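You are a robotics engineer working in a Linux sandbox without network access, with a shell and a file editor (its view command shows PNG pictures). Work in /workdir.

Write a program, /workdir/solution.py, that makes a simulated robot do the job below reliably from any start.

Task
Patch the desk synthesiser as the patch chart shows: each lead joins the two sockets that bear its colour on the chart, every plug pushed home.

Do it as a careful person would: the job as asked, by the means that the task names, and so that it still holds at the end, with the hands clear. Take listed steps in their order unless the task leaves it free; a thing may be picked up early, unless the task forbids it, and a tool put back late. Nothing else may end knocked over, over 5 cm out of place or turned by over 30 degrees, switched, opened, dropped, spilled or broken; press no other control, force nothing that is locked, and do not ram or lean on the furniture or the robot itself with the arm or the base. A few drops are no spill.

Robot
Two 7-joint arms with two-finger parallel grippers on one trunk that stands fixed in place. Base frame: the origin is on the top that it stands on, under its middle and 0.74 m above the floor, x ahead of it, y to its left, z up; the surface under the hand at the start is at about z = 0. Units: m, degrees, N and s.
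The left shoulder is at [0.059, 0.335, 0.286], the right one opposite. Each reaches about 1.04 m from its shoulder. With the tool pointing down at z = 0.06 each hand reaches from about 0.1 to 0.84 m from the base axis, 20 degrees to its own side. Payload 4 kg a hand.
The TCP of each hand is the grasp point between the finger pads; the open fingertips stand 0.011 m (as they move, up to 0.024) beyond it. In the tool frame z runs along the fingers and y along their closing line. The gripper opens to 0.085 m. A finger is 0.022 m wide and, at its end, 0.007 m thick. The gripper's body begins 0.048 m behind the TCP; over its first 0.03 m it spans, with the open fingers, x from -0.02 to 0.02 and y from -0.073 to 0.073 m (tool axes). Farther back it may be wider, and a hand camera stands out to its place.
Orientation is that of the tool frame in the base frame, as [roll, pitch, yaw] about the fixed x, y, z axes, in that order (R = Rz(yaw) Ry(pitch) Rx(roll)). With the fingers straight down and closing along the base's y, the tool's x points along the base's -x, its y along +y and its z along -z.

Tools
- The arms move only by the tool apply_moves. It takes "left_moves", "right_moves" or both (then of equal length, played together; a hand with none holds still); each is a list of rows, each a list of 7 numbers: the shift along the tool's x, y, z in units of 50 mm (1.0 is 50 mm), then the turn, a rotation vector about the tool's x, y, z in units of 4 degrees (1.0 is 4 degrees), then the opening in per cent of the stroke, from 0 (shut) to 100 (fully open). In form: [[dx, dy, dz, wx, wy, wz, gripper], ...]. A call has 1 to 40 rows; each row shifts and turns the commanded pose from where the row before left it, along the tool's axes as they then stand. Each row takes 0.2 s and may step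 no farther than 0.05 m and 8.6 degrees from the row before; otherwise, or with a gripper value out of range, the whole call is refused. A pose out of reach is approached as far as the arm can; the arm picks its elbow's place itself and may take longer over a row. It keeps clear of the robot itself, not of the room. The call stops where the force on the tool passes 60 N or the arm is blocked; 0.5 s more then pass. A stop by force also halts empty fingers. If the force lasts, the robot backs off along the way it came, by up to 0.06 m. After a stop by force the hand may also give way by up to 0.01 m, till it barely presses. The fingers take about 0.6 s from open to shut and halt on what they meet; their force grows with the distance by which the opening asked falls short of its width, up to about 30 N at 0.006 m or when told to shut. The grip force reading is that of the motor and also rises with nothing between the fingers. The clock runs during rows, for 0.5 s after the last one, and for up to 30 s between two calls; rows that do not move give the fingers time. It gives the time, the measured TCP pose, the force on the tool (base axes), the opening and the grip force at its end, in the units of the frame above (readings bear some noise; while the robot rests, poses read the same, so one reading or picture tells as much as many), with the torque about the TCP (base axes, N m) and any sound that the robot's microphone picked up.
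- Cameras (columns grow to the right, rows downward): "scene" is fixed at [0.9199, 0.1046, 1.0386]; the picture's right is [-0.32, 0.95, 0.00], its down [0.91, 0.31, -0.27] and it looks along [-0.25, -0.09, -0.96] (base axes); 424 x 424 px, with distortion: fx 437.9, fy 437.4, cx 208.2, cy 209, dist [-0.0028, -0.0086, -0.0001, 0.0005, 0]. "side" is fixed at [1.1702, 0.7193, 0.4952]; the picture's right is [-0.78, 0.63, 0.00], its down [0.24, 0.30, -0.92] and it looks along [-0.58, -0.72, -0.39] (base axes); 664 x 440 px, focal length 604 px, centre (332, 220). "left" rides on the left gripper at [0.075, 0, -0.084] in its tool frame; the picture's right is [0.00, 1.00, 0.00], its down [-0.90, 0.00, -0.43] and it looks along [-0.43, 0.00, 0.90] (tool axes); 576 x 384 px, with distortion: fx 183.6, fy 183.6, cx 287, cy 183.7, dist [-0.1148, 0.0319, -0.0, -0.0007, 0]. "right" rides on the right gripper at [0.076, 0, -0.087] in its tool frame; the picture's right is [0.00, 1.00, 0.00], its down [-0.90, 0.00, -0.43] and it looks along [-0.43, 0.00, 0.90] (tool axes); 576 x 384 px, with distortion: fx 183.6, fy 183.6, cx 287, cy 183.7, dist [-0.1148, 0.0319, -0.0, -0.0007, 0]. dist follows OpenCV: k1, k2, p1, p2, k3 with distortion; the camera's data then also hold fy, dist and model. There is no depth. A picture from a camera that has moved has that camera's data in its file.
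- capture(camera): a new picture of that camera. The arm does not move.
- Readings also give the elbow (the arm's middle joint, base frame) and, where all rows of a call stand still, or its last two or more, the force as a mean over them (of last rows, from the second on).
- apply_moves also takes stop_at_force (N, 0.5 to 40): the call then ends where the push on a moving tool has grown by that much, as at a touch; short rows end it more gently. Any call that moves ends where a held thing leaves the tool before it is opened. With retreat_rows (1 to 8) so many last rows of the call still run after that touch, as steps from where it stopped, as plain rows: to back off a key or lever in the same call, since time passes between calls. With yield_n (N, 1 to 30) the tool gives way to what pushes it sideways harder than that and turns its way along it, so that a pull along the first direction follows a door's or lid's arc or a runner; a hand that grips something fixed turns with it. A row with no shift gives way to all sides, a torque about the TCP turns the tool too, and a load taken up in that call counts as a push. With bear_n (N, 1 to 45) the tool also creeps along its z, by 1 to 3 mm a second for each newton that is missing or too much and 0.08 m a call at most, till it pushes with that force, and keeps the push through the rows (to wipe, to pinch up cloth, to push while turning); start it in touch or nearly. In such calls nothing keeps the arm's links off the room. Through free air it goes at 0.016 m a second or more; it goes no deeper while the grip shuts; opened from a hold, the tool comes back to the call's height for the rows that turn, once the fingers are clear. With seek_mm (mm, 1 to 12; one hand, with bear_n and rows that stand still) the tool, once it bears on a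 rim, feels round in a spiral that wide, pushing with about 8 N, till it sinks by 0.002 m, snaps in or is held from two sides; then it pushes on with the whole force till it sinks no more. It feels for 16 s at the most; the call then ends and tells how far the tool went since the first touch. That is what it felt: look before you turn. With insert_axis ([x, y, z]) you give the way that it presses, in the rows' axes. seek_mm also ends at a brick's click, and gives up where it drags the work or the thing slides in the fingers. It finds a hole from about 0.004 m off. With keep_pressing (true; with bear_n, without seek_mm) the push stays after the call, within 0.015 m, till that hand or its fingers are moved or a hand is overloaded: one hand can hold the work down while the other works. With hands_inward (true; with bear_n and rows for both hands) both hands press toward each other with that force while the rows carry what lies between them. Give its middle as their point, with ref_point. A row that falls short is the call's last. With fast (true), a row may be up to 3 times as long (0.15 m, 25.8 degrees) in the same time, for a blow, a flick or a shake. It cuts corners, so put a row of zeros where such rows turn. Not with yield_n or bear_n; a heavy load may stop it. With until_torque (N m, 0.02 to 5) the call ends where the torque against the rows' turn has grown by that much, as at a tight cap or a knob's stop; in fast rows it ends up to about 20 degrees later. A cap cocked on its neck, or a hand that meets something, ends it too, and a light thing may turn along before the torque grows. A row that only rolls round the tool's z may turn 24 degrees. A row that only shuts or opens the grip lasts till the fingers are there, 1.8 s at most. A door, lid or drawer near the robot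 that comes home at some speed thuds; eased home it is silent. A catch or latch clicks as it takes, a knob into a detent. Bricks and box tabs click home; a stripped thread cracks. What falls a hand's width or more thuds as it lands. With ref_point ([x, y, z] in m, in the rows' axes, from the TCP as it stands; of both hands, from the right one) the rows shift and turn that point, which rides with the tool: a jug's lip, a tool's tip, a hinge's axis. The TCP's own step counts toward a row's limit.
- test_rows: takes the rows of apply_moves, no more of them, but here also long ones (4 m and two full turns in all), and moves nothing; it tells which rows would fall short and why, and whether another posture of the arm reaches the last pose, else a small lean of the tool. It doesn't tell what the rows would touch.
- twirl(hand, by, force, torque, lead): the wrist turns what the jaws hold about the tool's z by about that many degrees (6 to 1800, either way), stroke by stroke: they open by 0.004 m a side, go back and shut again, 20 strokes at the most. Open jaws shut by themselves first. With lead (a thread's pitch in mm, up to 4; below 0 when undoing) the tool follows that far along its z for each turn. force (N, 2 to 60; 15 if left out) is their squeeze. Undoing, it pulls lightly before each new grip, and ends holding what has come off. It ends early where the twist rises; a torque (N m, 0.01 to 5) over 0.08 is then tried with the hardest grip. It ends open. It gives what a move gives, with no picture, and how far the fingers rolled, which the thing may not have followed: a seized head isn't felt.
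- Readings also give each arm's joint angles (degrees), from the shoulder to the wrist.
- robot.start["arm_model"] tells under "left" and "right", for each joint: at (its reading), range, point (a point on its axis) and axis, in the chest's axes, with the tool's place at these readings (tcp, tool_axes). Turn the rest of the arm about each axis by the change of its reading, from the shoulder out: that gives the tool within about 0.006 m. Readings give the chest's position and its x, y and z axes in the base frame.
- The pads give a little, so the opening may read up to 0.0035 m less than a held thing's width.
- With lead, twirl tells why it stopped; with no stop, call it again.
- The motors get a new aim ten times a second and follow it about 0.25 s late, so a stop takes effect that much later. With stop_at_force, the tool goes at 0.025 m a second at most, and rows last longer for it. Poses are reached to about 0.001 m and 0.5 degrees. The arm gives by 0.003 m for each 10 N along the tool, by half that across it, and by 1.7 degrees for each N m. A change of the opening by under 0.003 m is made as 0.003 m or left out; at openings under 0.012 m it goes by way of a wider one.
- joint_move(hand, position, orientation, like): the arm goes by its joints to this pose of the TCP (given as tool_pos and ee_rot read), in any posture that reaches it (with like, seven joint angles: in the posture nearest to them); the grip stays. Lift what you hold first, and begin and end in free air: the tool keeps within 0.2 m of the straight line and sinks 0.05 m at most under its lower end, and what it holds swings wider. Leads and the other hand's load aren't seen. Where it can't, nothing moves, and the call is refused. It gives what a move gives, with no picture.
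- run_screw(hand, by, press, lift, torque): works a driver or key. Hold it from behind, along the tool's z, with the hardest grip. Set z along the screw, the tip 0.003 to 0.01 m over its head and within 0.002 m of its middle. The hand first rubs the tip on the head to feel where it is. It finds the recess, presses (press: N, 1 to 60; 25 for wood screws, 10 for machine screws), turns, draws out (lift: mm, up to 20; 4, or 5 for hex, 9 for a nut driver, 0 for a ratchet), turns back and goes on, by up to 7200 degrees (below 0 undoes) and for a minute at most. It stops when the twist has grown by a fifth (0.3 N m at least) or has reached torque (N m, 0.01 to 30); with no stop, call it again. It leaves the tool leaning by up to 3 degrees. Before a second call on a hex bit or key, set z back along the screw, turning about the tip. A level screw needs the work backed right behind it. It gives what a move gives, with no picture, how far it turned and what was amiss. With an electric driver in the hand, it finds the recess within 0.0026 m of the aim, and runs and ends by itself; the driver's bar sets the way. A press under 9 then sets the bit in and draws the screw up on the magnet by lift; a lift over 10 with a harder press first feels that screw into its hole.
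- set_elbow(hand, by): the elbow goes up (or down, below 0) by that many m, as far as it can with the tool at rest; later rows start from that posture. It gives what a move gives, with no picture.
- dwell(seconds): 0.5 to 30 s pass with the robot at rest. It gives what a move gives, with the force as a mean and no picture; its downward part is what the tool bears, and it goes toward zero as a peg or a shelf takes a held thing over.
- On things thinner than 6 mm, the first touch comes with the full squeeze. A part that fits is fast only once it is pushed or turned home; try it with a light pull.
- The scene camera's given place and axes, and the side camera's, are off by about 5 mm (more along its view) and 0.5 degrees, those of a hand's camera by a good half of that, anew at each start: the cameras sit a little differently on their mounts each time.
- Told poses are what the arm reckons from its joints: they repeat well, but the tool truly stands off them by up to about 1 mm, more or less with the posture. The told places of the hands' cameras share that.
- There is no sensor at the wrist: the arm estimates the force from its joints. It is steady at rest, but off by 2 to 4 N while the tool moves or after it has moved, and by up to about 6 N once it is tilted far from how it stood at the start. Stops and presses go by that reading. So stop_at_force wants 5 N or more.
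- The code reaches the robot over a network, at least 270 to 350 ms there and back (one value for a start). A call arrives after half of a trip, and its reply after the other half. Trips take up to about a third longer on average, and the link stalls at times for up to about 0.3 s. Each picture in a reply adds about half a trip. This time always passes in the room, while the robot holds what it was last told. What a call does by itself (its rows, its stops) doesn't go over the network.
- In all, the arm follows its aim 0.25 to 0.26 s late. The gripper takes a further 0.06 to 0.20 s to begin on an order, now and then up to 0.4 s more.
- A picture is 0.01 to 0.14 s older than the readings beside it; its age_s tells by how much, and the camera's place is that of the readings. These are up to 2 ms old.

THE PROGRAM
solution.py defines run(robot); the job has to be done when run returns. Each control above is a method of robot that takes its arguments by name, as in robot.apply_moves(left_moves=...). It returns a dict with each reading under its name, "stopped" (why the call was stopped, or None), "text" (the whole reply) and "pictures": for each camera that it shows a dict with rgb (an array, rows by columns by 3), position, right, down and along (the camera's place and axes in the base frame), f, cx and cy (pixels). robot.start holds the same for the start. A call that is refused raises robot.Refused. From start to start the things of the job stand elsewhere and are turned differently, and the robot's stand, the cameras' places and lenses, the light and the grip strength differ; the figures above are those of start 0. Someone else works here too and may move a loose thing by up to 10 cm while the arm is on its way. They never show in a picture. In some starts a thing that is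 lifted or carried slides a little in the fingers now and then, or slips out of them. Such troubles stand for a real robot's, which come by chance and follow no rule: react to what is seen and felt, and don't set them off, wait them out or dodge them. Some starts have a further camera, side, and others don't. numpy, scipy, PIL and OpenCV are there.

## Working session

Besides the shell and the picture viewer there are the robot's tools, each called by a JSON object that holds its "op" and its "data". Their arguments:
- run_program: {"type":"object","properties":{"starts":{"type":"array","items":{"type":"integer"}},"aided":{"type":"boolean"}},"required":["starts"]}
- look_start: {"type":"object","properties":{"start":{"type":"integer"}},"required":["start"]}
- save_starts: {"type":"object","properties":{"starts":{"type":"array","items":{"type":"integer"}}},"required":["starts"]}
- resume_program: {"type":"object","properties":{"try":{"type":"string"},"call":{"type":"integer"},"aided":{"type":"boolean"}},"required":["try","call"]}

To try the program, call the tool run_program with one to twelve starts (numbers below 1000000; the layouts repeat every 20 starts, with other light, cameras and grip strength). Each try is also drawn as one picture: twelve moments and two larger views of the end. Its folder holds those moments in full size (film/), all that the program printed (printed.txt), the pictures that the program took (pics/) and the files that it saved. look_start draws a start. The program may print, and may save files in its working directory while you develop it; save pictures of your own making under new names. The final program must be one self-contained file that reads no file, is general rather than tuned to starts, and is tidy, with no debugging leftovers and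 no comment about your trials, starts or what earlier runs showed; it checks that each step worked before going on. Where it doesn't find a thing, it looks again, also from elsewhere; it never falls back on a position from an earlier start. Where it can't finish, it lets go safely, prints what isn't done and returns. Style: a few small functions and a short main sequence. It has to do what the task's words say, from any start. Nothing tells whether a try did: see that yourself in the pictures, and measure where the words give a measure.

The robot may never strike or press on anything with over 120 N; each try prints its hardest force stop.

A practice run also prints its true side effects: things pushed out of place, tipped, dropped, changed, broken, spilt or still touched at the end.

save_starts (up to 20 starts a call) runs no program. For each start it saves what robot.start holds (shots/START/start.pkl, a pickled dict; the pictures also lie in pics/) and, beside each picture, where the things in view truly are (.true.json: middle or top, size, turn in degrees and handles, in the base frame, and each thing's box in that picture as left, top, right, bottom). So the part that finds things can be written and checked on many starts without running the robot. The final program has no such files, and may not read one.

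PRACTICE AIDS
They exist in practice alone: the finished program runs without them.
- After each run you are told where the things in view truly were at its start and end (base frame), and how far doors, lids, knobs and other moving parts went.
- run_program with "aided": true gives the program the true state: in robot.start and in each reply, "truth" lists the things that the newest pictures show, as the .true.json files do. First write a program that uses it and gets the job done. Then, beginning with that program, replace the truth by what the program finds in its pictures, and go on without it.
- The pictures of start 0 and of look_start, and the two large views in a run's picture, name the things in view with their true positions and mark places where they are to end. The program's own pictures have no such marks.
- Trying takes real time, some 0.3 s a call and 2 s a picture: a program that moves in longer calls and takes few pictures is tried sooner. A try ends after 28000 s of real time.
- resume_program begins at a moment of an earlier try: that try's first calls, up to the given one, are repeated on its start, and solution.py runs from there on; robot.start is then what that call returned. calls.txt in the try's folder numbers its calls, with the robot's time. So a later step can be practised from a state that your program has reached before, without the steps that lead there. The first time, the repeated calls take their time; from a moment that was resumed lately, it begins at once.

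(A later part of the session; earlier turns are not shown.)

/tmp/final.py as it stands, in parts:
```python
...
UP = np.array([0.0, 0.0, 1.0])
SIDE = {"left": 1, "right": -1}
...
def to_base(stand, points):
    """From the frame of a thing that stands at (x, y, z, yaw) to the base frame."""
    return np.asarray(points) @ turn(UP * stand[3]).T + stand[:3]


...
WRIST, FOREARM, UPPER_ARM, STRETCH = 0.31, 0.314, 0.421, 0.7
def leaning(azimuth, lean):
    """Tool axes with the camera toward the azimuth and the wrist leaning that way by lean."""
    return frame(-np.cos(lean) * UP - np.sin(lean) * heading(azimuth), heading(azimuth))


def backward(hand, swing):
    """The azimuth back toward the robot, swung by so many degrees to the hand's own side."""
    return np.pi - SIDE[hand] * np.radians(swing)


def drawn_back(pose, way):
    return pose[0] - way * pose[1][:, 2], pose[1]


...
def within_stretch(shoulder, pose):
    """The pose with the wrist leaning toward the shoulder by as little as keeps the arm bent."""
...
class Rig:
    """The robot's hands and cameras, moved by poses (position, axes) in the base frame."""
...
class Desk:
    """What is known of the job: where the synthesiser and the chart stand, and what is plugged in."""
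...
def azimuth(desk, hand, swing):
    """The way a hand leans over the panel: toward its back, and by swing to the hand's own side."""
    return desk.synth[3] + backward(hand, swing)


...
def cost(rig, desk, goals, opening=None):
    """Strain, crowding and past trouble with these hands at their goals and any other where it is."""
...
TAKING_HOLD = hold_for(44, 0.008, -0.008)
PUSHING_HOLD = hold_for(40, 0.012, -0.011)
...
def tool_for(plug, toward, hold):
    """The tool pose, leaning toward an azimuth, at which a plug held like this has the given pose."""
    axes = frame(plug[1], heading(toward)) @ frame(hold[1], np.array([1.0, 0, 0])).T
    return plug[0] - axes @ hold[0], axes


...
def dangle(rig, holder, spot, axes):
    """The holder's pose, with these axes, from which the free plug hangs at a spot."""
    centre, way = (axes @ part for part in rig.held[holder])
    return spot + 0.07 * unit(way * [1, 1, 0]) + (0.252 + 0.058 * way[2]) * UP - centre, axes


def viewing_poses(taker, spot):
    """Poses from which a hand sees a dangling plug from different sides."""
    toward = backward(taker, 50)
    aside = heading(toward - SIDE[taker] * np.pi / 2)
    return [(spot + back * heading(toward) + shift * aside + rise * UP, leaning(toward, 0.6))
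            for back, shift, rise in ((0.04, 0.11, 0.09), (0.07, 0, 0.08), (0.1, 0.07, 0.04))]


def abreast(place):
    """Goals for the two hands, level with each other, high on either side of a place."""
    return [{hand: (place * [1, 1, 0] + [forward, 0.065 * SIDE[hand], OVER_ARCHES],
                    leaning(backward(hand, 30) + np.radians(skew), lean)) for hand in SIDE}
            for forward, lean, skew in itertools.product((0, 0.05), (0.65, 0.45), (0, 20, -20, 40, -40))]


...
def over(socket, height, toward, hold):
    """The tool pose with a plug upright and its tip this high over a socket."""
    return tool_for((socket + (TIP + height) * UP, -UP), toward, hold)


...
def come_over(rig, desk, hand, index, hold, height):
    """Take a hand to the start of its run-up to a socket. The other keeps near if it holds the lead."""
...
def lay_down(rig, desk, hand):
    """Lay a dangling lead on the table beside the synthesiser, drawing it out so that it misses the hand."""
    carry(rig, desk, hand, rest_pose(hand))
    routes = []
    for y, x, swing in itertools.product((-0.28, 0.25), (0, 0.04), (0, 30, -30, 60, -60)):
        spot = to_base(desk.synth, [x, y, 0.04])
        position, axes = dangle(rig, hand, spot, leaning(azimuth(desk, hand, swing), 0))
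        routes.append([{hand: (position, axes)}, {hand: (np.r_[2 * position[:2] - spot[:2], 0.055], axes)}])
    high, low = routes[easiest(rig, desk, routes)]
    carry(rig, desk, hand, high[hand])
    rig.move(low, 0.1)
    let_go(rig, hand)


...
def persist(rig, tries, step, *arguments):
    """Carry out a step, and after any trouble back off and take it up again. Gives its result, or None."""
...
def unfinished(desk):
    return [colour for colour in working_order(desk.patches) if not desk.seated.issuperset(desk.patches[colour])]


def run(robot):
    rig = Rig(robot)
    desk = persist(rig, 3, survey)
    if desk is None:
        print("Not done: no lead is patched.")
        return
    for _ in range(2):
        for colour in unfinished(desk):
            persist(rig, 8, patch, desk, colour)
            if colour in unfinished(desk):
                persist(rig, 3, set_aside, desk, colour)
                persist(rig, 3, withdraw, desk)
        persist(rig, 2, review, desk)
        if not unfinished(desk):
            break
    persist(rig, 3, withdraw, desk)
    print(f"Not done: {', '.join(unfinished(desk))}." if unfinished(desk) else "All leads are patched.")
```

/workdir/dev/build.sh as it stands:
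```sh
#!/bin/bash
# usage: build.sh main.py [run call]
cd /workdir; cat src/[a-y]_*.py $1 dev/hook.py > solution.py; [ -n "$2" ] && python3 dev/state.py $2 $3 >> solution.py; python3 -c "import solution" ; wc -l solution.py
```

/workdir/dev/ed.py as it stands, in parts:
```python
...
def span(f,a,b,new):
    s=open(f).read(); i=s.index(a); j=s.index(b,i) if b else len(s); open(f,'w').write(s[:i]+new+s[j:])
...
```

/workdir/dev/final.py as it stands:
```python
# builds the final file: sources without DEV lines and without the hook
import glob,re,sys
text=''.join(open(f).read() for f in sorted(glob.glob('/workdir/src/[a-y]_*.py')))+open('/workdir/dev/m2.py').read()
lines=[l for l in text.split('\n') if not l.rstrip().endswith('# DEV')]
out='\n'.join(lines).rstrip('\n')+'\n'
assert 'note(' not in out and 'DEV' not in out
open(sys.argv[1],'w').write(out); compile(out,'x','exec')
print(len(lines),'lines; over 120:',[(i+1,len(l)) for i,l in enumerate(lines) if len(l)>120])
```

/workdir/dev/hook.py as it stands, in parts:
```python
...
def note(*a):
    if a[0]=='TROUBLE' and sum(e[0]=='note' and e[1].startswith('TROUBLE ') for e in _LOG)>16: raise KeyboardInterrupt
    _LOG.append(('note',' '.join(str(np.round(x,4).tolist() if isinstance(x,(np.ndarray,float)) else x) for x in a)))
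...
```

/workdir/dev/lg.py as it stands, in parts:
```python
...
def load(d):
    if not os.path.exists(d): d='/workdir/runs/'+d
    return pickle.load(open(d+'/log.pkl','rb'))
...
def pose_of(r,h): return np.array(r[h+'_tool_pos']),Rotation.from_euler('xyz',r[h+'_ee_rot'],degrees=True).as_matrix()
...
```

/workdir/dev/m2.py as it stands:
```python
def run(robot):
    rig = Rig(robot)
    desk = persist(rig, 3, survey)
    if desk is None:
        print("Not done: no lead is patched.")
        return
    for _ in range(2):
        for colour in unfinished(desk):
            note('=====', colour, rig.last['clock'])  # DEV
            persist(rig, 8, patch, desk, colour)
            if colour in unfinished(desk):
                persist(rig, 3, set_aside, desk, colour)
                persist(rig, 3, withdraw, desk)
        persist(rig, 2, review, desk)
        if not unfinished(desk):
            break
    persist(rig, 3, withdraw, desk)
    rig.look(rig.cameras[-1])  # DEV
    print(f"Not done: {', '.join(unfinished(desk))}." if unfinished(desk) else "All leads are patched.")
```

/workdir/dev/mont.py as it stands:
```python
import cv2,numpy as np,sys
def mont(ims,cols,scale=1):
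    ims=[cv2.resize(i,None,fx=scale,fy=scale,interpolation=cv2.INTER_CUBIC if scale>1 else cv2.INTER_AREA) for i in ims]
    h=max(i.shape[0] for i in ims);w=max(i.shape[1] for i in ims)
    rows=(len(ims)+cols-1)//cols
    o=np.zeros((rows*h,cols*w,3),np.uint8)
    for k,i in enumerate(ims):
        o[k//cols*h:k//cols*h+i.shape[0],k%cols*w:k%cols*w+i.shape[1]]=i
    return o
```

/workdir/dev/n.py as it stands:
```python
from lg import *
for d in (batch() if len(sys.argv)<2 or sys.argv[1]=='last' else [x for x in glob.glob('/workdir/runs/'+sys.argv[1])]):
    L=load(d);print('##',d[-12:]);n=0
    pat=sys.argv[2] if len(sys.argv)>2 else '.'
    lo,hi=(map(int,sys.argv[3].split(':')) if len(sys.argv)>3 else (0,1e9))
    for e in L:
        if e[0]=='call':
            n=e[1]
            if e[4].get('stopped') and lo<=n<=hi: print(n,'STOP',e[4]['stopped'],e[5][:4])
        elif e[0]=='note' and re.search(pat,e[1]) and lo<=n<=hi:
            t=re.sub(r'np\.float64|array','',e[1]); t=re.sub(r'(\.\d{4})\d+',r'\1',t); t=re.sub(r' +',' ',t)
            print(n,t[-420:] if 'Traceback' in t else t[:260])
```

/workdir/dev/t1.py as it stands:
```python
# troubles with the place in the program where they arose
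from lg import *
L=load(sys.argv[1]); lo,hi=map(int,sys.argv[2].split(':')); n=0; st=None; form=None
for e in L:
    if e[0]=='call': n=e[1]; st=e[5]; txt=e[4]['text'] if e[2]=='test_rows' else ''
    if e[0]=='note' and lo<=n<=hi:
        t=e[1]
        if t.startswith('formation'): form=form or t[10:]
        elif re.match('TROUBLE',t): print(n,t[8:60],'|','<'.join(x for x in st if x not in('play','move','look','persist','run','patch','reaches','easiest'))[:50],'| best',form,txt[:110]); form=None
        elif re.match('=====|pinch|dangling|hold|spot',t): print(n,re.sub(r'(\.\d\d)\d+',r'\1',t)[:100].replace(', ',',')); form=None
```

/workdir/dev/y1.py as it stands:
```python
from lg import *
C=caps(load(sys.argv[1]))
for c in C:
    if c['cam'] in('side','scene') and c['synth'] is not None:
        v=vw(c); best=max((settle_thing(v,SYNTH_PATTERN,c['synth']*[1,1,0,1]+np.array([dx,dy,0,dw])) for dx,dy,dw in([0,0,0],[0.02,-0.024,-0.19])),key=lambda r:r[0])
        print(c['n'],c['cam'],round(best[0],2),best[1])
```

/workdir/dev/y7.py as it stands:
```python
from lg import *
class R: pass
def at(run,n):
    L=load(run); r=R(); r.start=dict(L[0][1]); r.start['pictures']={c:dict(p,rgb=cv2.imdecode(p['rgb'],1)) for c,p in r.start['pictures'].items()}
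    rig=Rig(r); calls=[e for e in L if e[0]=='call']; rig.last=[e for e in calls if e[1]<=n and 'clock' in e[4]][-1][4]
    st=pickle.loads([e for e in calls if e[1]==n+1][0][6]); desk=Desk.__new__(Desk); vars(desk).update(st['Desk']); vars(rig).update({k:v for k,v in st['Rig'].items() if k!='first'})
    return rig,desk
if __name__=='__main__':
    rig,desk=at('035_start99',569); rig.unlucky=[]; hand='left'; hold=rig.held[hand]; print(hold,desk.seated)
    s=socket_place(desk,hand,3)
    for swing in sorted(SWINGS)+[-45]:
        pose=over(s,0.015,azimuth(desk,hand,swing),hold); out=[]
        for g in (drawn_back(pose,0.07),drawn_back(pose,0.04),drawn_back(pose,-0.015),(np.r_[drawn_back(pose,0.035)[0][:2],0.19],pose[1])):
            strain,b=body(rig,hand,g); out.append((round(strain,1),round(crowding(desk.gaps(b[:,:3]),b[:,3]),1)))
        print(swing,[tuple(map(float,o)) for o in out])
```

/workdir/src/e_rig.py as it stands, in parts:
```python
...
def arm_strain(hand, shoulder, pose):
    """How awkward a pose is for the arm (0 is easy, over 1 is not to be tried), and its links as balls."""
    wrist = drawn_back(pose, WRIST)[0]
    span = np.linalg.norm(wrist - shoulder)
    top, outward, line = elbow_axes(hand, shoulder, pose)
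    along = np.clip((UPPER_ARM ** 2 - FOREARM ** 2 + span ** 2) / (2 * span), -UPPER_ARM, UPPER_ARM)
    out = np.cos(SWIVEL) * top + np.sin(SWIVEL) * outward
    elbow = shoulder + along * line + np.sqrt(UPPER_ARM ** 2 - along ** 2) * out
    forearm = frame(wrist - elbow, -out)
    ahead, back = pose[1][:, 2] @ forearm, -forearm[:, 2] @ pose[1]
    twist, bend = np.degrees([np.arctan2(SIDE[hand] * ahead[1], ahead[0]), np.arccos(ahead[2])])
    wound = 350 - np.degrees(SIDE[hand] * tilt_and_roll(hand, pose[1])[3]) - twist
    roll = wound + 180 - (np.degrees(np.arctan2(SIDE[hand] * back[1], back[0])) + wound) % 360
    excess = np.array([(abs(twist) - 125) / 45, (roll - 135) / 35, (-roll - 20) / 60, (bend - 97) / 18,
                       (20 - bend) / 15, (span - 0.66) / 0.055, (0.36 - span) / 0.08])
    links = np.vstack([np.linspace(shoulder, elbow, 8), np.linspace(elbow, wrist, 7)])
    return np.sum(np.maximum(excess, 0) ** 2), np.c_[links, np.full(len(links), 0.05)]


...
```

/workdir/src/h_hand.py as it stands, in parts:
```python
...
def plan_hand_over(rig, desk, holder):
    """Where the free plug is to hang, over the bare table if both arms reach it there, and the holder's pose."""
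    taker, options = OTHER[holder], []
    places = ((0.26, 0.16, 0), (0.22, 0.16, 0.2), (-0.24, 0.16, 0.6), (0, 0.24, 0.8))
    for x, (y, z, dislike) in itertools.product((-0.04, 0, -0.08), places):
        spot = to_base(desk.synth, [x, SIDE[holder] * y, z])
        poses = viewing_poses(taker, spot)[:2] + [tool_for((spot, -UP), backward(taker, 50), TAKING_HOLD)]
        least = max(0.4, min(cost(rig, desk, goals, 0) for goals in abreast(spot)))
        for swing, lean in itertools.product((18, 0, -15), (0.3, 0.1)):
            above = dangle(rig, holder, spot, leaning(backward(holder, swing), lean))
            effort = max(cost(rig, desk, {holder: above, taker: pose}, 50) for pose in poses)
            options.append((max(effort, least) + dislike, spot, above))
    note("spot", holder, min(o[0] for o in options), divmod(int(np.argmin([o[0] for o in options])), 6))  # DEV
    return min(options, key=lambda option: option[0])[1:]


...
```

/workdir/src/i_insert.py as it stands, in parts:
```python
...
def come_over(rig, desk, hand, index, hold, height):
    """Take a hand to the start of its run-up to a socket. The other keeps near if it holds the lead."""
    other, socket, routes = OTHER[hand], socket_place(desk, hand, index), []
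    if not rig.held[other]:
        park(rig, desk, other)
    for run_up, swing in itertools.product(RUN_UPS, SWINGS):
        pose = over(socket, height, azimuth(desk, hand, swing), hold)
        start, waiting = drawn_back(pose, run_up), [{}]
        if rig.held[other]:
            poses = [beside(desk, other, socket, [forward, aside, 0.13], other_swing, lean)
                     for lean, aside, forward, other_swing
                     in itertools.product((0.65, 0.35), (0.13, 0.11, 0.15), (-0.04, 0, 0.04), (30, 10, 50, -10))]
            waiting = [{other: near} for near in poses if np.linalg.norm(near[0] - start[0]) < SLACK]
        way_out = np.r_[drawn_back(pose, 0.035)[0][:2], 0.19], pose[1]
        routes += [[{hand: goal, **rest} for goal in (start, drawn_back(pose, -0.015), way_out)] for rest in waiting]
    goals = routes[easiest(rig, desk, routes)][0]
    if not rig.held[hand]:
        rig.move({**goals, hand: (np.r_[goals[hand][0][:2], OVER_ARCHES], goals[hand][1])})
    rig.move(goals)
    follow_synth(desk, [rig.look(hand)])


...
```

```bash
cd /workdir && cp -r src src_v7 && cat > dev/y9.py <<'E'
# wrist distance from the base axis: where moves were fine and where the body was met
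from lg import *
ok=[];bad=[]
for run in sorted(glob.glob('runs/03[0-6]_*')):
    for e in load(run):
        if e[0]=='call' and e[2]=='apply_moves':
            for h in SIDE:
                if h+'_moves' in e[3]:
                    p=pose_of(e[4],h); w=drawn_back(p,WRIST)[0]; m=drawn_back(p,0.15)[0]
                    row=(round(np.hypot(*w[:2]),3),h[0],np.round(w,2).tolist(),round(np.hypot(*m[:2]),2),run[5:])
                    (bad if re.search(h+" hand out.*robot's body",e[4]['text']) else ok).append(row)
print('met',*sorted(bad)[::max(1,len(bad)//8)],sep='\n'); ok.sort(); print('fine',*ok[:60:6],sep='\n')
import collections; print(collections.Counter(int(r[4].split('start')[1])%20 for r in ok if r[0]<0.23))
E
python3 dev/y9.py; cat dev/w8.py
```

```text
met
(np.float64(0.064), 'l', [0.01, -0.06, 0.2], np.float64(0.19), '033_start95')
(np.float64(0.064), 'l', [0.01, -0.06, 0.2], np.float64(0.19), '033_start95')
(np.float64(0.15), 'l', [-0.1, -0.11, 0.2], np.float64(0.19), '030_start75')
(np.float64(0.312), 'r', [0.15, -0.27, 0.55], np.float64(0.36), '030_start75')
(np.float64(0.312), 'r', [0.15, -0.27, 0.55], np.float64(0.36), '030_start75')
(np.float64(0.312), 'r', [0.15, -0.27, 0.55], np.float64(0.36), '030_start75')
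(np.float64(0.312), 'r', [0.15, -0.27, 0.55], np.float64(0.36), '030_start75')
(np.float64(0.312), 'r', [0.15, -0.27, 0.55], np.float64(0.36), '030_start75')
(np.float64(0.312), 'r', [0.15, -0.27, 0.55], np.float64(0.36), '030_start75')
(np.float64(0.312), 'r', [0.15, -0.27, 0.55], np.float64(0.36), '030_start75')
(np.float64(0.312), 'r', [0.15, -0.27, 0.55], np.float64(0.36), '030_start75')
(np.float64(0.312), 'r', [0.15, -0.27, 0.55], np.float64(0.36), '030_start75')
(np.float64(0.312), 'r', [0.15, -0.27, 0.55], np.float64(0.36), '030_start75')
(np.float64(0.312), 'r', [0.15, -0.27, 0.55], np.float64(0.36), '030_start75')
fine
(np.float64(0.019), 'l', [0.01, -0.02, 0.34], np.float64(0.15), '036_start175')
(np.float64(0.028), 'l', [-0.02, -0.02, 0.41], np.float64(0.1), '035_start115')
(np.float64(0.034), 'l', [-0.02, -0.03, 0.42], np.float64(0.11), '036_start155')
(np.float64(0.04), 'l', [0.03, 0.03, 0.52], np.float64(0.1), '036_start135')
(np.float64(0.045), 'l', [0.03, 0.03, 0.33], np.float64(0.15), '036_start155')
(np.float64(0.049), 'l', [0.04, 0.03, 0.55], np.float64(0.11), '036_start155')
(np.float64(0.056), 'l', [0.06, 0.0, 0.39], np.float64(0.15), '036_start135')
(np.float64(0.061), 'l', [0.02, -0.06, 0.36], np.float64(0.18), '033_start95')
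(np.float64(0.062), 'l', [-0.01, -0.06, 0.41], np.float64(0.13), '036_start155')
(np.float64(0.063), 'l', [0.01, -0.06, 0.27], np.float64(0.19), '033_start95')
Counter({15: 869, 19: 47, 14: 11, 9: 10, 6: 10, 18: 9, 7: 5, 11: 2, 12: 1})
from lg import *
st=pickle.load(open('dev/stands.pkl','rb'))
class R: pass
import lg
for s in range(20):
    r=R();r.start=pickle.load(open(f'shots/{s}/start.pkl','rb'));rig=Rig(r);desk=Desk(*st[s]);out=[]
    plan_hand_over.__globals__["note"]=lambda *a: out.append(a[1:])
    for h in SIDE:
        rig.held[h]=hold_for(40,0.005,-0.006);sp=plan_hand_over(rig,desk,h)[0];out.append(sp.round(2).tolist())
    print(s,st[s][0].round(2),[o if isinstance(o,list) else (round(float(o[1]),2),o[2]) for o in out])
```

```bash
cd /workdir && python3 dev/w8.py | cut -c1-150 > /tmp/w8_old.txt; python3 - <<'E'
import sys; sys.path.insert(0,'dev'); from ed import *
sub(E,'''                       (20 - bend) / 15, (span - 0.66) / 0.055, (0.36 - span) / 0.08])
''','''                       (20 - bend) / 15, (span - 0.66) / 0.055, (0.36 - span) / 0.08,
                       (0.18 - np.hypot(*wrist[:2])) / 0.09])
''')
sub(H,'''        spot = to_base(desk.synth, [x, SIDE[holder] * y, z])
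''','''        spot = to_base(desk.synth, [x, SIDE[holder] * y, z])
        dislike += 10 * max(0.42 - np.hypot(*spot[:2]), 0)
''')
sub(I,'''        routes += [[{hand: goal, **rest} for goal in (start, drawn_back(pose, -0.015), way_out)] for rest in waiting]
''','''        lowest = over(socket, min(height, 0.002), azimuth(desk, hand, swing), hold)
        routes += [[{hand: goal, **rest} for goal in (start, lowest, way_out)] for rest in waiting]
''')
E
python3 dev/w8.py | cut -c1-150 > /tmp/w8_new.txt; diff /tmp/w8_old.txt /tmp/w8_new.txt; cat > dev/y10.py <<'E'
from y7 import *
G=come_over.__globals__
for run,n,hand,idx in (('036_start135',439,'left',11),('033_start95',1047,'left',11),('033_start49',583,'left',4)):
    rig,desk=at(run,n); rig.unlucky=[]; rig.reaches=lambda r:True; rig.move=lambda *a:None; rig.look=lambda *a:None; G['follow_synth']=lambda *a:0; G['park']=lambda *a:0
    out=[]; G['note']=lambda *a: out.append(a[1]); desk.seated.discard(idx); rig.opening[hand]=30; rig.held[hand]=None
    try: come_over(rig,desk,hand,idx,PUSHING_HOLD,-0.012)
    except Trouble: pass
    print(run,out[:1])
# lay_down costs
st=pickle.load(open('dev/stands.pkl','rb'))
for s in (15,19,0,3,5):
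    r=R();r.start=pickle.load(open(f'shots/{s}/start.pkl','rb'));rig=Rig(r);desk=Desk(*st[s]); rig.pose=rest_pose
    for hand in SIDE:
        rig.held[hand]=TAKING_HOLD; rig.opening[hand]=0; o=[]
        for y,x in itertools.product((-0.28,0.25),(0,0.04)):
            c=[]
            for swing in (0,30,-30,60,-60):
                spot=to_base(desk.synth,[x,y,0.04]); p,a=dangle(rig,hand,spot,leaning(azimuth(desk,hand,swing),0))
                c.append(max(cost(rig,desk,{hand:g}) for g in ((p,a),(np.r_[2*p[:2]-spot[:2],0.055],a))))
            o.append(round(float(min(c)),1))
        print(s,hand,o)
E
python3 dev/y10.py
```

```text
16c16
< 15 [ 0.45 -0.09  0.   -0.83] [(0.79, (9, 0)), [0.56, 0.11, 0.16], (0.76, (5, 0)), [0.29, -0.24, 0.16]]
---
> 15 [ 0.45 -0.09  0.   -0.83] [(0.79, (9, 0)), [0.56, 0.11, 0.16], (1.18, (5, 0)), [0.29, -0.24, 0.16]]
036_start135 [0.23]
033_start95 [np.float64(2.83)]
033_start49 [0.33]
15 left [0.0, 0.2, 0.1, 0.2]
15 right [25.0, 24.9, 2.0, 2.2]
19 left [3.0, 4.2, 0.1, 0.0]
19 right [0.6, 0.0, 2.2, 3.8]
0 left [4.8, 6.7, 0.0, 0.0]
0 right [0.0, 0.0, 9.1, 11.7]
3 left [8.1, 10.7, 0.0, 0.0]
3 right [0.0, 0.0, 9.4, 12.3]
5 left [3.5, 5.1, 0.0, 0.0]
5 right [0.0, 0.0, 11.7, 14.7]
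```

```bash
cd /workdir && cat > dev/y11.py <<'E'
from y7 import *
st=pickle.load(open('dev/stands.pkl','rb'))
r=R();r.start=pickle.load(open('shots/15/start.pkl','rb'));rig=Rig(r);desk=Desk(*st[15]); holder='right';taker='left'; rig.held[holder]=TAKING_HOLD; rig.opening[holder]=0
for x,(y,z) in itertools.product((-0.08,-0.04,0,0.04),((0.26,0.16),(0.22,0.16),(-0.24,0.16),(0.1,0.24),(0,0.24))):
    spot=to_base(desk.synth,[x,SIDE[holder]*y,z]); poses=viewing_poses(taker,spot)[:2]+[tool_for((spot,-UP),backward(taker,50),TAKING_HOLD)]
    least=min(cost(rig,desk,g,0) for g in abreast(spot)); e=[]
    for swing,lean in itertools.product((18,0,-15),(0.3,0.1)):
        above=dangle(rig,holder,spot,leaning(backward(holder,swing),lean)); e.append(max(cost(rig,desk,{holder:above,taker:p},50) for p in poses))
    print(x,y,spot.round(2),round(least,2),round(min(e),2))
E
python3 dev/y11.py
```

```text
-0.08 0.26 [ 0.21 -0.21  0.16] 0.94 2.09
-0.08 0.22 [ 0.24 -0.18  0.16] 0.58 1.31
-0.08 -0.24 [0.58 0.13 0.16] 0.03 3.31
-0.08 0.1 [ 0.32 -0.1   0.24] 0.02 0.3
-0.08 0 [ 0.4  -0.04  0.24] 0.0 0.35
-0.04 0.26 [ 0.23 -0.24  0.16] 0.94 1.02
-0.04 0.22 [ 0.26 -0.21  0.16] 0.62 0.65
-0.04 -0.24 [0.6  0.1  0.16] 0.01 3.08
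-0.04 0.1 [ 0.35 -0.13  0.24] 0.01 0.12
-0.04 0 [ 0.43 -0.06  0.24] 0.0 0.29
0 0.26 [ 0.26 -0.27  0.16] 0.86 0.29
0 0.22 [ 0.29 -0.24  0.16] 0.56 0.17
0 -0.24 [0.63 0.07 0.16] 0.01 2.96
0 0.1 [ 0.38 -0.16  0.24] 0.0 0.03
0 0 [ 0.45 -0.09  0.24] 0.0 0.28
0.04 0.26 [ 0.29 -0.3   0.16] 0.73 0.22
0.04 0.22 [ 0.32 -0.27  0.16] 0.33 0.05
0.04 -0.24 [0.66 0.04 0.16] 0.02 2.96
0.04 0.1 [ 0.41 -0.19  0.24] 0.01 0.01
0.04 0 [ 0.48 -0.12  0.24] 0.0 0.32
```

```bash
cd /workdir && python3 - <<'E'
import sys; sys.path.insert(0,'dev'); from ed import *
sub(J,'''        routes.append([{hand: (position, axes)}, {hand: (np.r_[2 * position[:2] - spot[:2], 0.055], axes)}])
''','''        poses = (position, axes), (np.r_[2 * position[:2] - spot[:2], 0.055], axes)
        routes.append([{hand: within_stretch(rig.shoulder[hand], pose)} for pose in poses])
''')
s=open(J).read()
s=s.rstrip('\n')+'''


def see_to(rig, desk, colour):
    """Patch a lead. If it goes on giving trouble, lay it down and begin afresh; at worst leave it lying."""
    for _ in range(2):
        note('=====', colour, rig.last['clock'])  # DEV
        persist(rig, 7, patch, desk, colour)
        if colour not in unfinished(desk):
            return
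        persist(rig, 3, set_aside, desk, colour)
        persist(rig, 3, withdraw, desk)


'''
open(J,'w').write(s)
span(M,"            note('====='","        persist(rig, 2, review","            see_to(rig, desk, colour)\n")
sub('dev/hook.py','>16:','>24:')
E
cat dev/m2.py; dev/build.sh dev/m2.py && python3 dev/final.py /tmp/final.py; timeout 500 python3 dev/y4.py "[15,19,9,6,14]"
```

```text
def run(robot):
    rig = Rig(robot)
    desk = persist(rig, 3, survey)
    if desk is None:
        print("Not done: no lead is patched.")
        return
    for _ in range(2):
        for colour in unfinished(desk):
            see_to(rig, desk, colour)
        persist(rig, 2, review, desk)
        if not unfinished(desk):
            break
    persist(rig, 3, withdraw, desk)
    rig.look(rig.cameras[-1])  # DEV
    print(f"Not done: {', '.join(unfinished(desk))}." if unfinished(desk) else "All leads are patched.")


1686 solution.py
1620 lines; over 120: []
15 |p 0.2 0.3/40 0.2/10 0.2/10 0.2/30 |r 0.3 0.2/10 0.2/20 0.2/30 0.3/0 |o 0.2 0.2/30 0.2/20 0.2/20 0.2/20 |g 0.2 0.2/30 0.2/10 0.3/10 0.2/30 |b 0.2 0.2/30 0.2/20 0.2/20 0.2/20 |y 0.3 0.3/10 0.2/20 0.5/20 0.3/10 22
19 |p 0.2 0.2/30 0.3/-15 0.3/-15 0.2/30 |r 0.2 0.3/0 0.2/30 0.2/30 0.3/-15 |o 0.2 0.2/30 0.2/0 0.3/-15 0.2/20 |g 0.2 0.2/20 0.3/-15 0.5/-30 0.3/10 |b 0.2 0.2/0 0.3/-15 0.5/-30 0.3/0 |y 0.2 0.3/-15 0.2/10 0.9/-30 0.3/-15 24
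9 |p 0.2 0.2/30 0.3/-15 0.3/-15 0.2/30 |r 0.2 0.2/10 0.2/30 0.2/30 0.3/0 |o 0.2 0.2/30 0.2/0 0.3/-15 0.2/20 |g 0.2 0.2/30 0.3/-15 0.3/-30 0.2/20 |b 0.2 0.2/10 0.3/-15 0.3/-15 0.3/10 |y 0.2 0.3/0 0.2/0 0.3/-15 0.3/-15 26
6 |p 0.2 0.2/30 0.3/-30 0.3/-30 0.2/30 |r 0.2 0.2/30 0.2/30 0.2/20 0.3/10 |o 0.2 0.2/30 0.3/-15 0.3/-15 0.2/20 |g 0.2 0.2/30 0.3/-30 0.3/-30 0.2/30 |b 0.2 0.2/30 0.3/-15 0.3/-15 0.2/20 |y 0.2 0.2/10 0.3/-15 0.3/-15 0.3/0 23
14 |p 0.2 0.2/30 0.3/-15 0.3/-15 0.2/30 |r 0.2 0.2/40 0.2/30 0.2/30 0.3/50 |o 0.2 0.2/30 0.2/10 0.3/0 0.2/20 |g 0.2 0.2/30 0.3/-15 0.3/-15 0.2/20 |b 0.2 0.2/10 0.2/0 0.3/-15 0.3/10 |y 0.2 0.2/50 0.2/10 0.2/10 0.3/-15 23
```

{"op": "run_program", "data": {"starts": [195,215,235,255]}}

```text
start 195: the program ran to its end; ended at 3653 s after 1771 calls; force stops 0; side effects: patch yellow b is still touched; picture: runs/037_start195/film.png
truly, at the start (base frame, m): red patch lead middle [0.124, -0.19, 0.002]; red plug middle [0.215, -0.185, 0.005], turned 115.0 degrees; red plug middle [0.202, -0.142, 0.005], turned 108.0 degrees; yellow patch lead middle [0.753, 0.055, 0.002]; yellow plug middle [0.689, -0.011, 0.005], turned 130.0 degrees; yellow plug middle [0.666, 0.027, 0.005], turned 126.0 degrees; blue patch lead middle [0.217, -0.269, 0.002]; blue plug middle [0.296, -0.224, 0.005], turned -51.0 degrees; blue plug middle [0.265, -0.192, 0.005], turned 137.0 degrees; green patch lead middle [0.569, 0.256, 0.002]; green plug middle [0.55, 0.167, 0.005], turned 156.0 degrees; green plug middle [0.51, 0.186, 0.005], turned -110.0 degrees; orange patch lead middle [0.252, -0.365, 0.002]; orange plug middle [0.327, -0.314, 0.005], turned 142.0 degrees; orange plug middle [0.295, -0.285, 0.005], turned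 140.0 degrees; purple patch lead middle [0.678, 0.173, 0.002]
truly, at the end (base frame, m): red patch lead middle [0.186, -0.201, 0.004]; red plug middle [0.178, -0.262, 0.005], turned -86.0 degrees; red plug middle [0.195, -0.141, 0.005], turned -137.0 degrees; yellow patch lead middle [0.579, 0.152, 0.325]; yellow plug middle [0.58, 0.159, 0.216], turned 7.0 degrees; yellow plug middle [0.618, 0.121, 0.429], turned 34.0 degrees; blue patch lead middle [0.427, -0.065, 0.085]; blue plug middle [0.413, -0.122, 0.063], turned -56.0 degrees; blue plug middle [0.467, -0.017, 0.063], turned -92.0 degrees; green patch lead middle [0.516, -0.049, 0.123]; green plug middle [0.454, -0.084, 0.063], turned -93.0 degrees; green plug middle [0.507, 0.02, 0.063], turned 114.0 degrees; orange patch lead middle [0.522, -0.099, 0.126]; orange plug middle [0.482, -0.114, 0.063], turned 130.0 degrees; orange plug middle [0.494, -0.047, 0.063], turned 154.0 degrees; purple patch lead middle [0.563, -0.053, 0.09]
patch: no way for the hands is clear
patch: the plug sits badly in the left hand
patch: no way for the hands is clear
patch: the plug sits badly in the right hand
patch: the dangling plug can't be seen
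patch: the dangling plug was missed
patch: the plug has slid in the right hand
patch: no way for the hands is clear
patch: no way for the hands is clear
patch: the dangling plug was missed
patch: the dangling plug was missed
patch: no way for the hands is clear
patch: the dangling plug was missed
patch: the dangling plug was missed
patch: the plug sits badly in the right hand
patch: the plug sits badly in the right hand
patch: the plug slipped in the right hand
patch: the dangling plug was missed
patch: the plug sits badly in the right hand
patch: the plug sits badly in the right hand
patch: the plug sits badly in the right hand
patch: a hand did not get where it was sent
patch: the dangling plug was missed
patch: the dangling plug was missed
patch: the dangling plug was missed
patch: the dangling plug was missed
                                      ^^^^^^^^^^^^^^^^^^^^^^^
KeyboardInterrupt

start 215: the program ran to its end; ended at 2084 s after 1070 calls; force stops 0; side effects: none; picture: runs/037_start215/film.png
truly, at the start (base frame, m): red patch lead middle [0.124, -0.19, 0.002]; red plug middle [0.215, -0.185, 0.005], turned 115.0 degrees; red plug middle [0.202, -0.142, 0.005], turned 108.0 degrees; yellow patch lead middle [0.753, 0.055, 0.002]; yellow plug middle [0.689, -0.011, 0.005], turned 130.0 degrees; yellow plug middle [0.666, 0.027, 0.005], turned 126.0 degrees; blue patch lead middle [0.217, -0.269, 0.002]; blue plug middle [0.296, -0.224, 0.005], turned -51.0 degrees; blue plug middle [0.265, -0.192, 0.005], turned 137.0 degrees; green patch lead middle [0.569, 0.256, 0.002]; green plug middle [0.55, 0.167, 0.005], turned 156.0 degrees; green plug middle [0.51, 0.186, 0.005], turned -110.0 degrees; orange patch lead middle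 [0.252, -0.365, 0.002]; orange plug middle [0.327, -0.314, 0.005], turned 142.0 degrees; orange plug middle [0.295, -0.285, 0.005], turned 140.0 degrees; purple patch lead middle [0.678, 0.173, 0.002]
truly, at the end (base frame, m): red patch lead middle [0.364, -0.109, 0.083]; red plug middle [0.39, -0.138, 0.064], turned -37.0 degrees; red plug middle [0.342, -0.165, 0.063], turned -111.0 degrees; yellow patch lead middle [0.354, -0.104, 0.098]; yellow plug middle [0.322, -0.129, 0.063], turned -151.0 degrees; yellow plug middle [0.397, -0.04, 0.063], turned -94.0 degrees; blue patch lead middle [0.4, -0.044, 0.085]; blue plug middle [0.37, -0.103, 0.063], turned -64.0 degrees; blue plug middle [0.445, -0.013, 0.063], turned -48.0 degrees; green patch lead middle [0.488, -0.055, 0.12]; green plug middle [0.418, -0.075, 0.063], turned -107.0 degrees; green plug middle [0.493, 0.014, 0.063], turned 116.0 degrees; orange patch lead middle [0.483, -0.106, 0.122]; orange plug middle [0.438, -0.111, 0.063], turned 134.0 degrees; orange plug middle [0.466, -0.048, 0.063], turned 123.0 degrees; purple patch lead middle [0.529, -0.076, 0.093]
patch: no way for the hands is clear
patch: the dangling plug can't be seen
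patch: a move was stopped: stopped in row 1 (right hand): the held thing left the tool; the commanded pose is now the measured one
All leads are patched.

start 235: the program ran to its end; ended at 3173 s after 1585 calls; force stops 5, the hardest at 106 N; side effects: none; picture: runs/037_start235/film.png
truly, at the start (base frame, m): red patch lead middle [0.124, -0.19, 0.002]; red plug middle [0.215, -0.185, 0.005], turned 115.0 degrees; red plug middle [0.202, -0.142, 0.005], turned 108.0 degrees; yellow patch lead middle [0.753, 0.055, 0.002]; yellow plug middle [0.689, -0.011, 0.005], turned 130.0 degrees; yellow plug middle [0.666, 0.027, 0.005], turned 126.0 degrees; blue patch lead middle [0.217, -0.269, 0.002]; blue plug middle [0.296, -0.224, 0.005], turned -51.0 degrees; blue plug middle [0.265, -0.192, 0.005], turned 137.0 degrees; green patch lead middle [0.569, 0.256, 0.002]; green plug middle [0.55, 0.167, 0.005], turned 156.0 degrees; green plug middle [0.51, 0.186, 0.005], turned -110.0 degrees; orange patch lead middle [0.252, -0.365, 0.002]; orange plug middle [0.327, -0.314, 0.005], turned 142.0 degrees; orange plug middle [0.295, -0.285, 0.005], turned 140.0 degrees; purple patch lead middle [0.678, 0.173, 0.002]
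truly, at the end (base frame, m): red patch lead middle [0.379, -0.147, 0.059]; red plug middle [0.417, -0.08, 0.058], turned 57.0 degrees; red plug middle [0.425, -0.221, 0.024], turned 100.0 degrees; yellow patch lead middle [0.412, -0.13, 0.1]; yellow plug middle [0.373, -0.159, 0.063], turned -113.0 degrees; yellow plug middle [0.426, -0.054, 0.064], turned -54.0 degrees; blue patch lead middle [0.422, -0.073, 0.079]; blue plug middle [0.414, -0.122, 0.063], turned -49.0 degrees; blue plug middle [0.467, -0.017, 0.063], turned 119.0 degrees; green patch lead middle [0.482, -0.038, 0.144]; green plug middle [0.507, 0.021, 0.063], turned 116.0 degrees; green plug middle [0.454, -0.084, 0.063], turned -24.0 degrees; orange patch lead middle [0.516, -0.09, 0.138]; orange plug middle [0.482, -0.114, 0.063], turned 147.0 degrees; orange plug middle [0.495, -0.047, 0.063], turned 156.0 degrees; purple patch lead middle [0.564, -0.054, 0.092]
patch: no way for the hands is clear
patch: no way for the hands is clear
patch: the pin sticks at the socket's mouth
patch: the plug sits badly in the right hand
patch: the plug has slid in the left hand
patch: the plug slipped in the left hand
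patch: the plug slipped in the right hand
patch: a move was stopped: stopped in row 7 (right hand): the force on the tool passed its limit at 94 N (the readings are from after the stop); the commanded pose is now the measured one
patch: a move was stopped: stopped in row 7 (left hand): the force on the tool passed its limit at 60 N (the readings are from after the stop); the commanded pose is now the measured one
patch: the plug is no longer where it lay
patch: a hand did not get where it was sent
patch: a hand did not get where it was sent
patch: a move was stopped: stopped in row 7 (right hand): the force on the tool passed its limit at 106 N (the readings are from after the stop); the commanded pose is now the measured one
patch: a hand did not get where it was sent
patch: the dangling plug can't be seen
patch: the plug is no longer where it lay
patch: the plug is no longer where it lay
patch: a move was stopped: stopped in row 7 (right hand): the force on the tool passed its limit at 60 N (the readings are from after the stop); the commanded pose is now the measured one
patch: the plug is no longer where it lay
patch: a hand did not get where it was sent
patch: the plug was not gripped
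patch: a hand did not get where it was sent
patch: a move was stopped: stopped in row 7 (right hand): the force on the tool passed its limit at 60 N (the readings are from after the stop); the commanded pose is now the measured one
patch: the plug was not gripped
patch: the plug is no longer where it lay
patch: the plug was not gripped
                                      ^^^^^^^^^^^^^^^^^^^^^^^
KeyboardInterrupt

start 255: the program ran to its end; ended at 4120 s after 2001 calls; force stops 0; side effects: desk synth on the floor; patch green a is still touched; picture: runs/037_start255/film.png
truly, at the start (base frame, m): red patch lead middle [0.124, -0.19, 0.002]; red plug middle [0.215, -0.185, 0.005], turned 115.0 degrees; red plug middle [0.202, -0.142, 0.005], turned 108.0 degrees; yellow patch lead middle [0.753, 0.055, 0.002]; yellow plug middle [0.689, -0.011, 0.005], turned 130.0 degrees; yellow plug middle [0.666, 0.027, 0.005], turned 126.0 degrees; blue patch lead middle [0.217, -0.269, 0.002]; blue plug middle [0.296, -0.224, 0.005], turned -51.0 degrees; blue plug middle [0.265, -0.192, 0.005], turned 137.0 degrees; green patch lead middle [0.569, 0.256, 0.002]; green plug middle [0.55, 0.167, 0.005], turned 156.0 degrees; green plug middle [0.51, 0.186, 0.005], turned -110.0 degrees; orange patch lead middle [0.252, -0.365, 0.002]; orange plug middle [0.327, -0.314, 0.005], turned 142.0 degrees; orange plug middle [0.295, -0.285, 0.005], turned 140.0 degrees; purple patch lead middle [0.678, 0.173, 0.002]
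truly, at the end (base frame, m): red patch lead middle [0.343, -0.458, -0.59]; red plug middle [0.36, -0.475, -0.675], turned -102.0 degrees; red plug middle [0.312, -0.447, -0.677], turned -177.0 degrees; yellow patch lead middle [0.753, 0.055, 0.002]; yellow plug middle [0.689, -0.011, 0.005], turned 130.0 degrees; yellow plug middle [0.666, 0.027, 0.005], turned 126.0 degrees; blue patch lead middle [0.217, -0.269, 0.002]; blue plug middle [0.296, -0.224, 0.005], turned -51.0 degrees; blue plug middle [0.265, -0.192, 0.005], turned 137.0 degrees; green patch lead middle [0.401, -0.073, 0.373]; green plug middle [0.376, -0.101, 0.439], turned -163.0 degrees; green plug middle [0.371, -0.093, 0.241], turned 122.0 degrees; orange patch lead middle [0.603, 0.07, 0.015]; orange plug middle [0.507, 0.105, 0.005], turned -163.0 degrees; orange plug middle [0.667, 0.093, 0.005], turned -82.0 degrees; purple patch lead middle [0.488, -0.563, -0.647]
patch: something holds the hand back
patch: the plug slipped in the left hand
patch: the plug no longer stands in its socket
patch: the plug no longer stands in its socket
patch: the plug no longer stands in its socket
patch: the plug slipped in the right hand
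patch: the plug no longer stands in its socket
patch: no way for the hands is clear
patch: a hand did not get where it was sent
patch: the dangling plug was missed
patch: the dangling plug was missed
patch: the dangling plug was missed
patch: no way for the hands is clear
patch: the dangling plug was missed
patch: the plug sits badly in the right hand
patch: the plug no longer stands in its socket
patch: the plug no longer stands in its socket
patch: the plug no longer stands in its socket
patch: the plug slipped in the left hand
patch: the plug sits badly in the right hand
patch: the dangling plug can't be seen
patch: the dangling plug can't be seen
patch: the plug does not snap in
patch: the plug no longer stands in its socket
patch: the plug no longer stands in its socket
patch: no way for the hands is clear
                                      ^^^^^^^^^^^^^^^^^^^^^^^
KeyboardInterrupt
```

```bash
cd /workdir; python3 dev/t1.py 037_start255 0:520 | cut -c1-150; python3 dev/n.py 037_start255 'snag|follow 0|STOP' 0:520 | cut -c1-150; python3 dev/y1.py 037_start255 | head -20
```

```text
62 ===== purple 108.9
70 pinch purple left [0.59,0.13,0.00] [-0.77,-0.63,-0.00] [19] 90 0 -0.00
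76 spot left 0.73 (8,2)
85 dangling 0.93 [0.00,-0.01,-0.00] [-0.08,-0.15,-0.98]
96 spot right 1.2 (3,0)
115 dangling 0.98 [0.0,0.00,-0.02] [0.08,0.15,-0.98]
134 hold right 0.5 [10,13] [-13.6,43.7,44.0] [-12.4,43.5,46.7]
138 hold left 0.0 [14,9] [-13.6,43.7,44.0] [-13.7,43.4,43.6]
190 ===== red 334.8
220 pinch red left [0.21,-0.18,0.00] [0.95,0.29,-0.00] [21] -90 0 0.00
226 spot left 1.13 (9,2)
236 dangling 0.97 [0.00,0.01,-0.00] [0.08,0.15,-0.98]
245 spot right 1.2 (3,0)
265 dangling 0.95 [-0.03,0.01,0.01] [0.36,0.55,-0.75]
275 dangling 0.82 [-0.00,0.00,0.00] [0.36,0.55,-0.75]
299 hold right 0.5 [5,8] [-13.6,43.7,44.0] [-16.5,44.5,38.5]
303 hold left -1.0 [11,8] [-13.6,43.7,44.0] [-16.5,42.7,41.1]
382 patch something holds the hand back 688.5 | feel_to<lift_clear<let_go<plug_in<see_to | best 0.21 31 960 
390 ===== orange 712.6
409 pinch orange right [0.32,-0.31,0.00] [0.65,0.75,-0.0] [20] 90 0 -0.00
415 spot right 1.2 (7,0)
423 dangling 0.94 [0.01,-0.01,-0.00] [-0.08,-0.15,-0.98]
434 spot left 0.81 (9,0)
451 dangling 0.89 [-0.02,-0.01,0.00] [0.17,0.0,-0.98]
471 hold right 0.0 [13,13] [-13.6,43.7,44.0] [-12.9,43.0,44.9]
473 patch the plug slipped in the left hand 878.3 | glide<take_up<inspect | best 0.23 24 320 
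473 spot right 1.2 (7,0)
492 dangling 0.95 [-0.01,0.00,-0.00] [-0.35,0.0,-0.93]
514 hold right 0.3 [12,11] [-12.9,43.0,44.9] [-12.2,43.1,45.6]
520 hold left 0.3 [17,7] [-13.6,43.7,44.0] [-12.9,44.5,48.2]
## 037_start255
338 follow 0 12 [-0.0191, 0.0012, -0.0, -0.1033]
366 STOP stopped in row 3 (right hand): the force on the tool changed by as much as was asked; the commanded pose now lies on the row's line, as far a
366 snag right [-1.3, 2.9, 1.8] [0.3414, -0.1643, 0.1176]
369 STOP stopped in row 3 (right hand): the force on the tool changed by as much as was asked; the commanded pose now lies on the row's line, as far a
369 snag right [1.4, -1.8, -2.7] [0.3307, -0.1409, 0.1172]
371 STOP stopped in row 4 (right hand): the force on the tool changed by as much as was asked; the commanded pose now lies on the row's line, as far a
371 snag right [-0.4, -2.6, -2.0] [0.3415, -0.1543, 0.1255]
372 STOP stopped in row 8 (right hand): the force on the tool changed by as much as was asked; the commanded pose now lies on the row's line, as far a
373 STOP stopped in row 2 (right hand): the force on the tool changed by as much as was asked; the commanded pose now lies on the row's line, as far a
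373 snag right [-0.4, -0.6, -3.0] [0.3534, -0.1534, 0.1267]
374 STOP stopped in row 5 (right hand): the force on the tool changed by as much as was asked; the commanded pose now lies on the row's line, as far a
375 STOP stopped in row 2 (right hand): the force on the tool changed by as much as was asked; the commanded pose now lies on the row's line, as far a
375 snag right [0.9, -0.4, -2.0] [0.3616, -0.1532, 0.1255]
376 STOP stopped in row 3 (right hand): the force on the tool changed by as much as was asked; the commanded pose now lies on the row's line, as far a
377 STOP stopped in row 3 (right hand): the force on the tool changed by as much as was asked; the commanded pose now lies on the row's line, as far a
377 snag right [1.1, 0.4, 0.1] [0.3649, -0.1543, 0.126]
378 STOP stopped in row 3 (right hand): the force on the tool changed by as much as was asked; the commanded pose now lies on the row's line, as far a
379 STOP stopped in row 2 (right hand): the force on the tool changed by as much as was asked; the commanded pose now lies on the row's line, as far a
379 snag right [0.7, 0.1, -0.4] [0.3659, -0.1553, 0.1269]
380 STOP stopped in row 3 (right hand): the force on the tool changed by as much as was asked; the commanded pose now lies on the row's line, as far a
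381 STOP stopped in row 2 (right hand): the force on the tool changed by as much as was asked; the commanded pose now lies on the row's line, as far a
381 snag right [1.7, -0.3, -2.1] [0.3708, -0.1557, 0.127]
382 STOP stopped in row 2 (right hand): the force on the tool changed by as much as was asked; the commanded pose now lies on the row's line, as far a
385 STOP stopped in row 12 (right hand): the force on the tool changed by as much as was asked; the commanded pose now lies on the row's line, as far 
385 snag right [2.8, 1.9, -1.6] [0.3725, -0.1609, 0.1933]
387 STOP stopped in row 12 (right hand): the force on the tool changed by as much as was asked; the commanded pose now lies on the row's line, as far 
387 snag right [0.1, 2.7, 0.3] [0.3941, -0.1452, 0.2102]
389 STOP stopped in row 19 (right hand): the force on the tool changed by as much as was asked; the commanded pose now lies on the row's line, as far 
391 STOP stopped in row 16 (right hand): the force on the tool changed by as much as was asked; the commanded pose now lies on the row's line, as far 
391 snag right [0.3, 0.2, -0.8] [0.4131, -0.1432, 0.2499]
392 STOP stopped in row 20 (right hand): the force on the tool changed by as much as was asked; the commanded pose now lies on the row's line, as far 
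471 follow 0 0 [0.14, -0.0203, 0.0, 0.5236]
514 follow 0 0 [0.1019, -0.0262, 0.0, -0.0698]
520 follow 0 0 [0.1168, -0.0027, 0.0, 0.6283]
63 scene 0.91 [ 0.4469 -0.0946  0.     -0.8328]
190 side 0.84 [ 0.4615 -0.0727  0.     -0.8254]
194 scene 0.91 [ 0.4464 -0.0949  0.     -0.8345]
390 side 0.14 [ 0.492  -0.1191  0.     -1.0547]
396 scene 0.36 [ 0.3238 -0.0611  0.     -0.2541]
873 scene 0.33 [ 0.3708 -0.0681  0.     -0.3958]
1225 scene 0.15 [ 0.4446 -0.0732  0.     -0.8229]
1649 scene 0.15 [ 0.4466 -0.0742  0.     -0.8121]
```

```bash
cd /workdir && python3 dev/t1.py 037_start235 180:640 | cut -c1-170
```

```text
183 ===== red 320.8
214 pinch red left [0.21,-0.18,0.00] [0.95,0.28,-0.00] [18] -90 0 0.00
220 spot left 1.18 (9,2)
230 dangling 0.91 [0.00,0.00,0.00] [0.0,0.0,-1.0]
239 spot right 1.13 (5,0)
254 dangling 0.70 [0.08,0.07,0.00] [0.27,-0.83,-0.47]
269 dangling 0.75 [0.07,0.06,0.00] [0.16,-0.93,-0.30]
269 patch no way for the hands is clear 495.0 | find_dangling<hand_over<take_both<see_to | best 53.69 5 6 
269 spot right 1.2 (3,0)
283 dangling 0.89 [-0.05,0.00,-0.00] [0.15,0.48,-0.85]
291 dangling 0.76 [0.0,-0.00,-0.00] [0.11,0.77,-0.62]
291 patch no way for the hands is clear 552.0 | find_dangling<hand_over<take_both<see_to | best 4.87 3 6 
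291 spot right 1.24 (4,0)
305 dangling 0.95 [-0.05,0.00,-0.00] [0.15,0.48,-0.85]
313 dangling 0.92 [0.0,0.0,-0.00] [0.15,0.48,-0.85]
336 hold right -0.5 [3,7] [-13.6,43.7,44.0] [-14.1,44.2,45.7]
341 hold left 0.8 [14,7] [-13.6,43.7,44.0] [-15.2,44.3,39.6]
396 patch the pin sticks at the socket's mouth 742.8 | nudge<press<slide_in<plug_in | best 0.22 47 1008 
402 hold right -2.2 [9,4] [-14.1,44.2,45.7] [-18.6,43.8,33.3]
406 hold right -2.5 [7,11] [-18.6,43.8,33.3] [-25.3,42.1,24.2]
406 patch the plug sits badly in the right hand 763.1 | measure_hold<inspect<see_to | best None 
418 spot left 0.80 (9,0)
443 dangling 0.54 [-0.05,0.05,0.06] [0.05,0.88,-0.47]
454 dangling 0.92 [-0.04,0.03,-0.04] [-0.11,-0.77,-0.62]
479 hold right -1.0 [6,9] [-13.6,43.7,44.0] [-17.4,43.5,41.1]
483 hold left 3.8 [8,4] [-11.9,47.3,40.0] [-11.3,50.8,41.7]
487 hold left 0.3 [8,2] [-11.3,50.8,41.7] [-12.0,50.8,38.0]
493 patch the plug has slid in the left hand 931.3 | sight_socket<take_aim<plug_in<see_to | best 0.22 47 1096 
495 patch the plug slipped in the left hand 937.7 | feel_to<lift_clear<back_off<see_to | best None 
495 spot right 1.24 (4,0)
518 dangling 0.69 [0.08,0.07,0.00] [0.32,-0.71,-0.62]
523 patch the plug slipped in the right hand 985.7 | glide<take_up<turn_kink<hand_over<take_both | best 1.86 11 78 
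534 ===== red 1013.8
552 patch a move was stopped: stopped in row 7 (right ha | glide<travel<pinch<pick_up<take_both | best 0.2 0 20 
575 patch a move was stopped: stopped in row 7 (left han | glide<travel<pinch<pick_up<take_both | best 0.2 0 20 
600 pinch red right [0.41,-0.23,0.00] [1.0,0.0,0.0] [0] -90 0.05 None
600 patch the plug is no longer where it lay 1154.3 | pinch<pick_up<take_both<see_to | best None 
623 patch a hand did not get where it was sent 1209.8 | glide<travel<pinch<pick_up<take_both | best 0.2 0 20 
```

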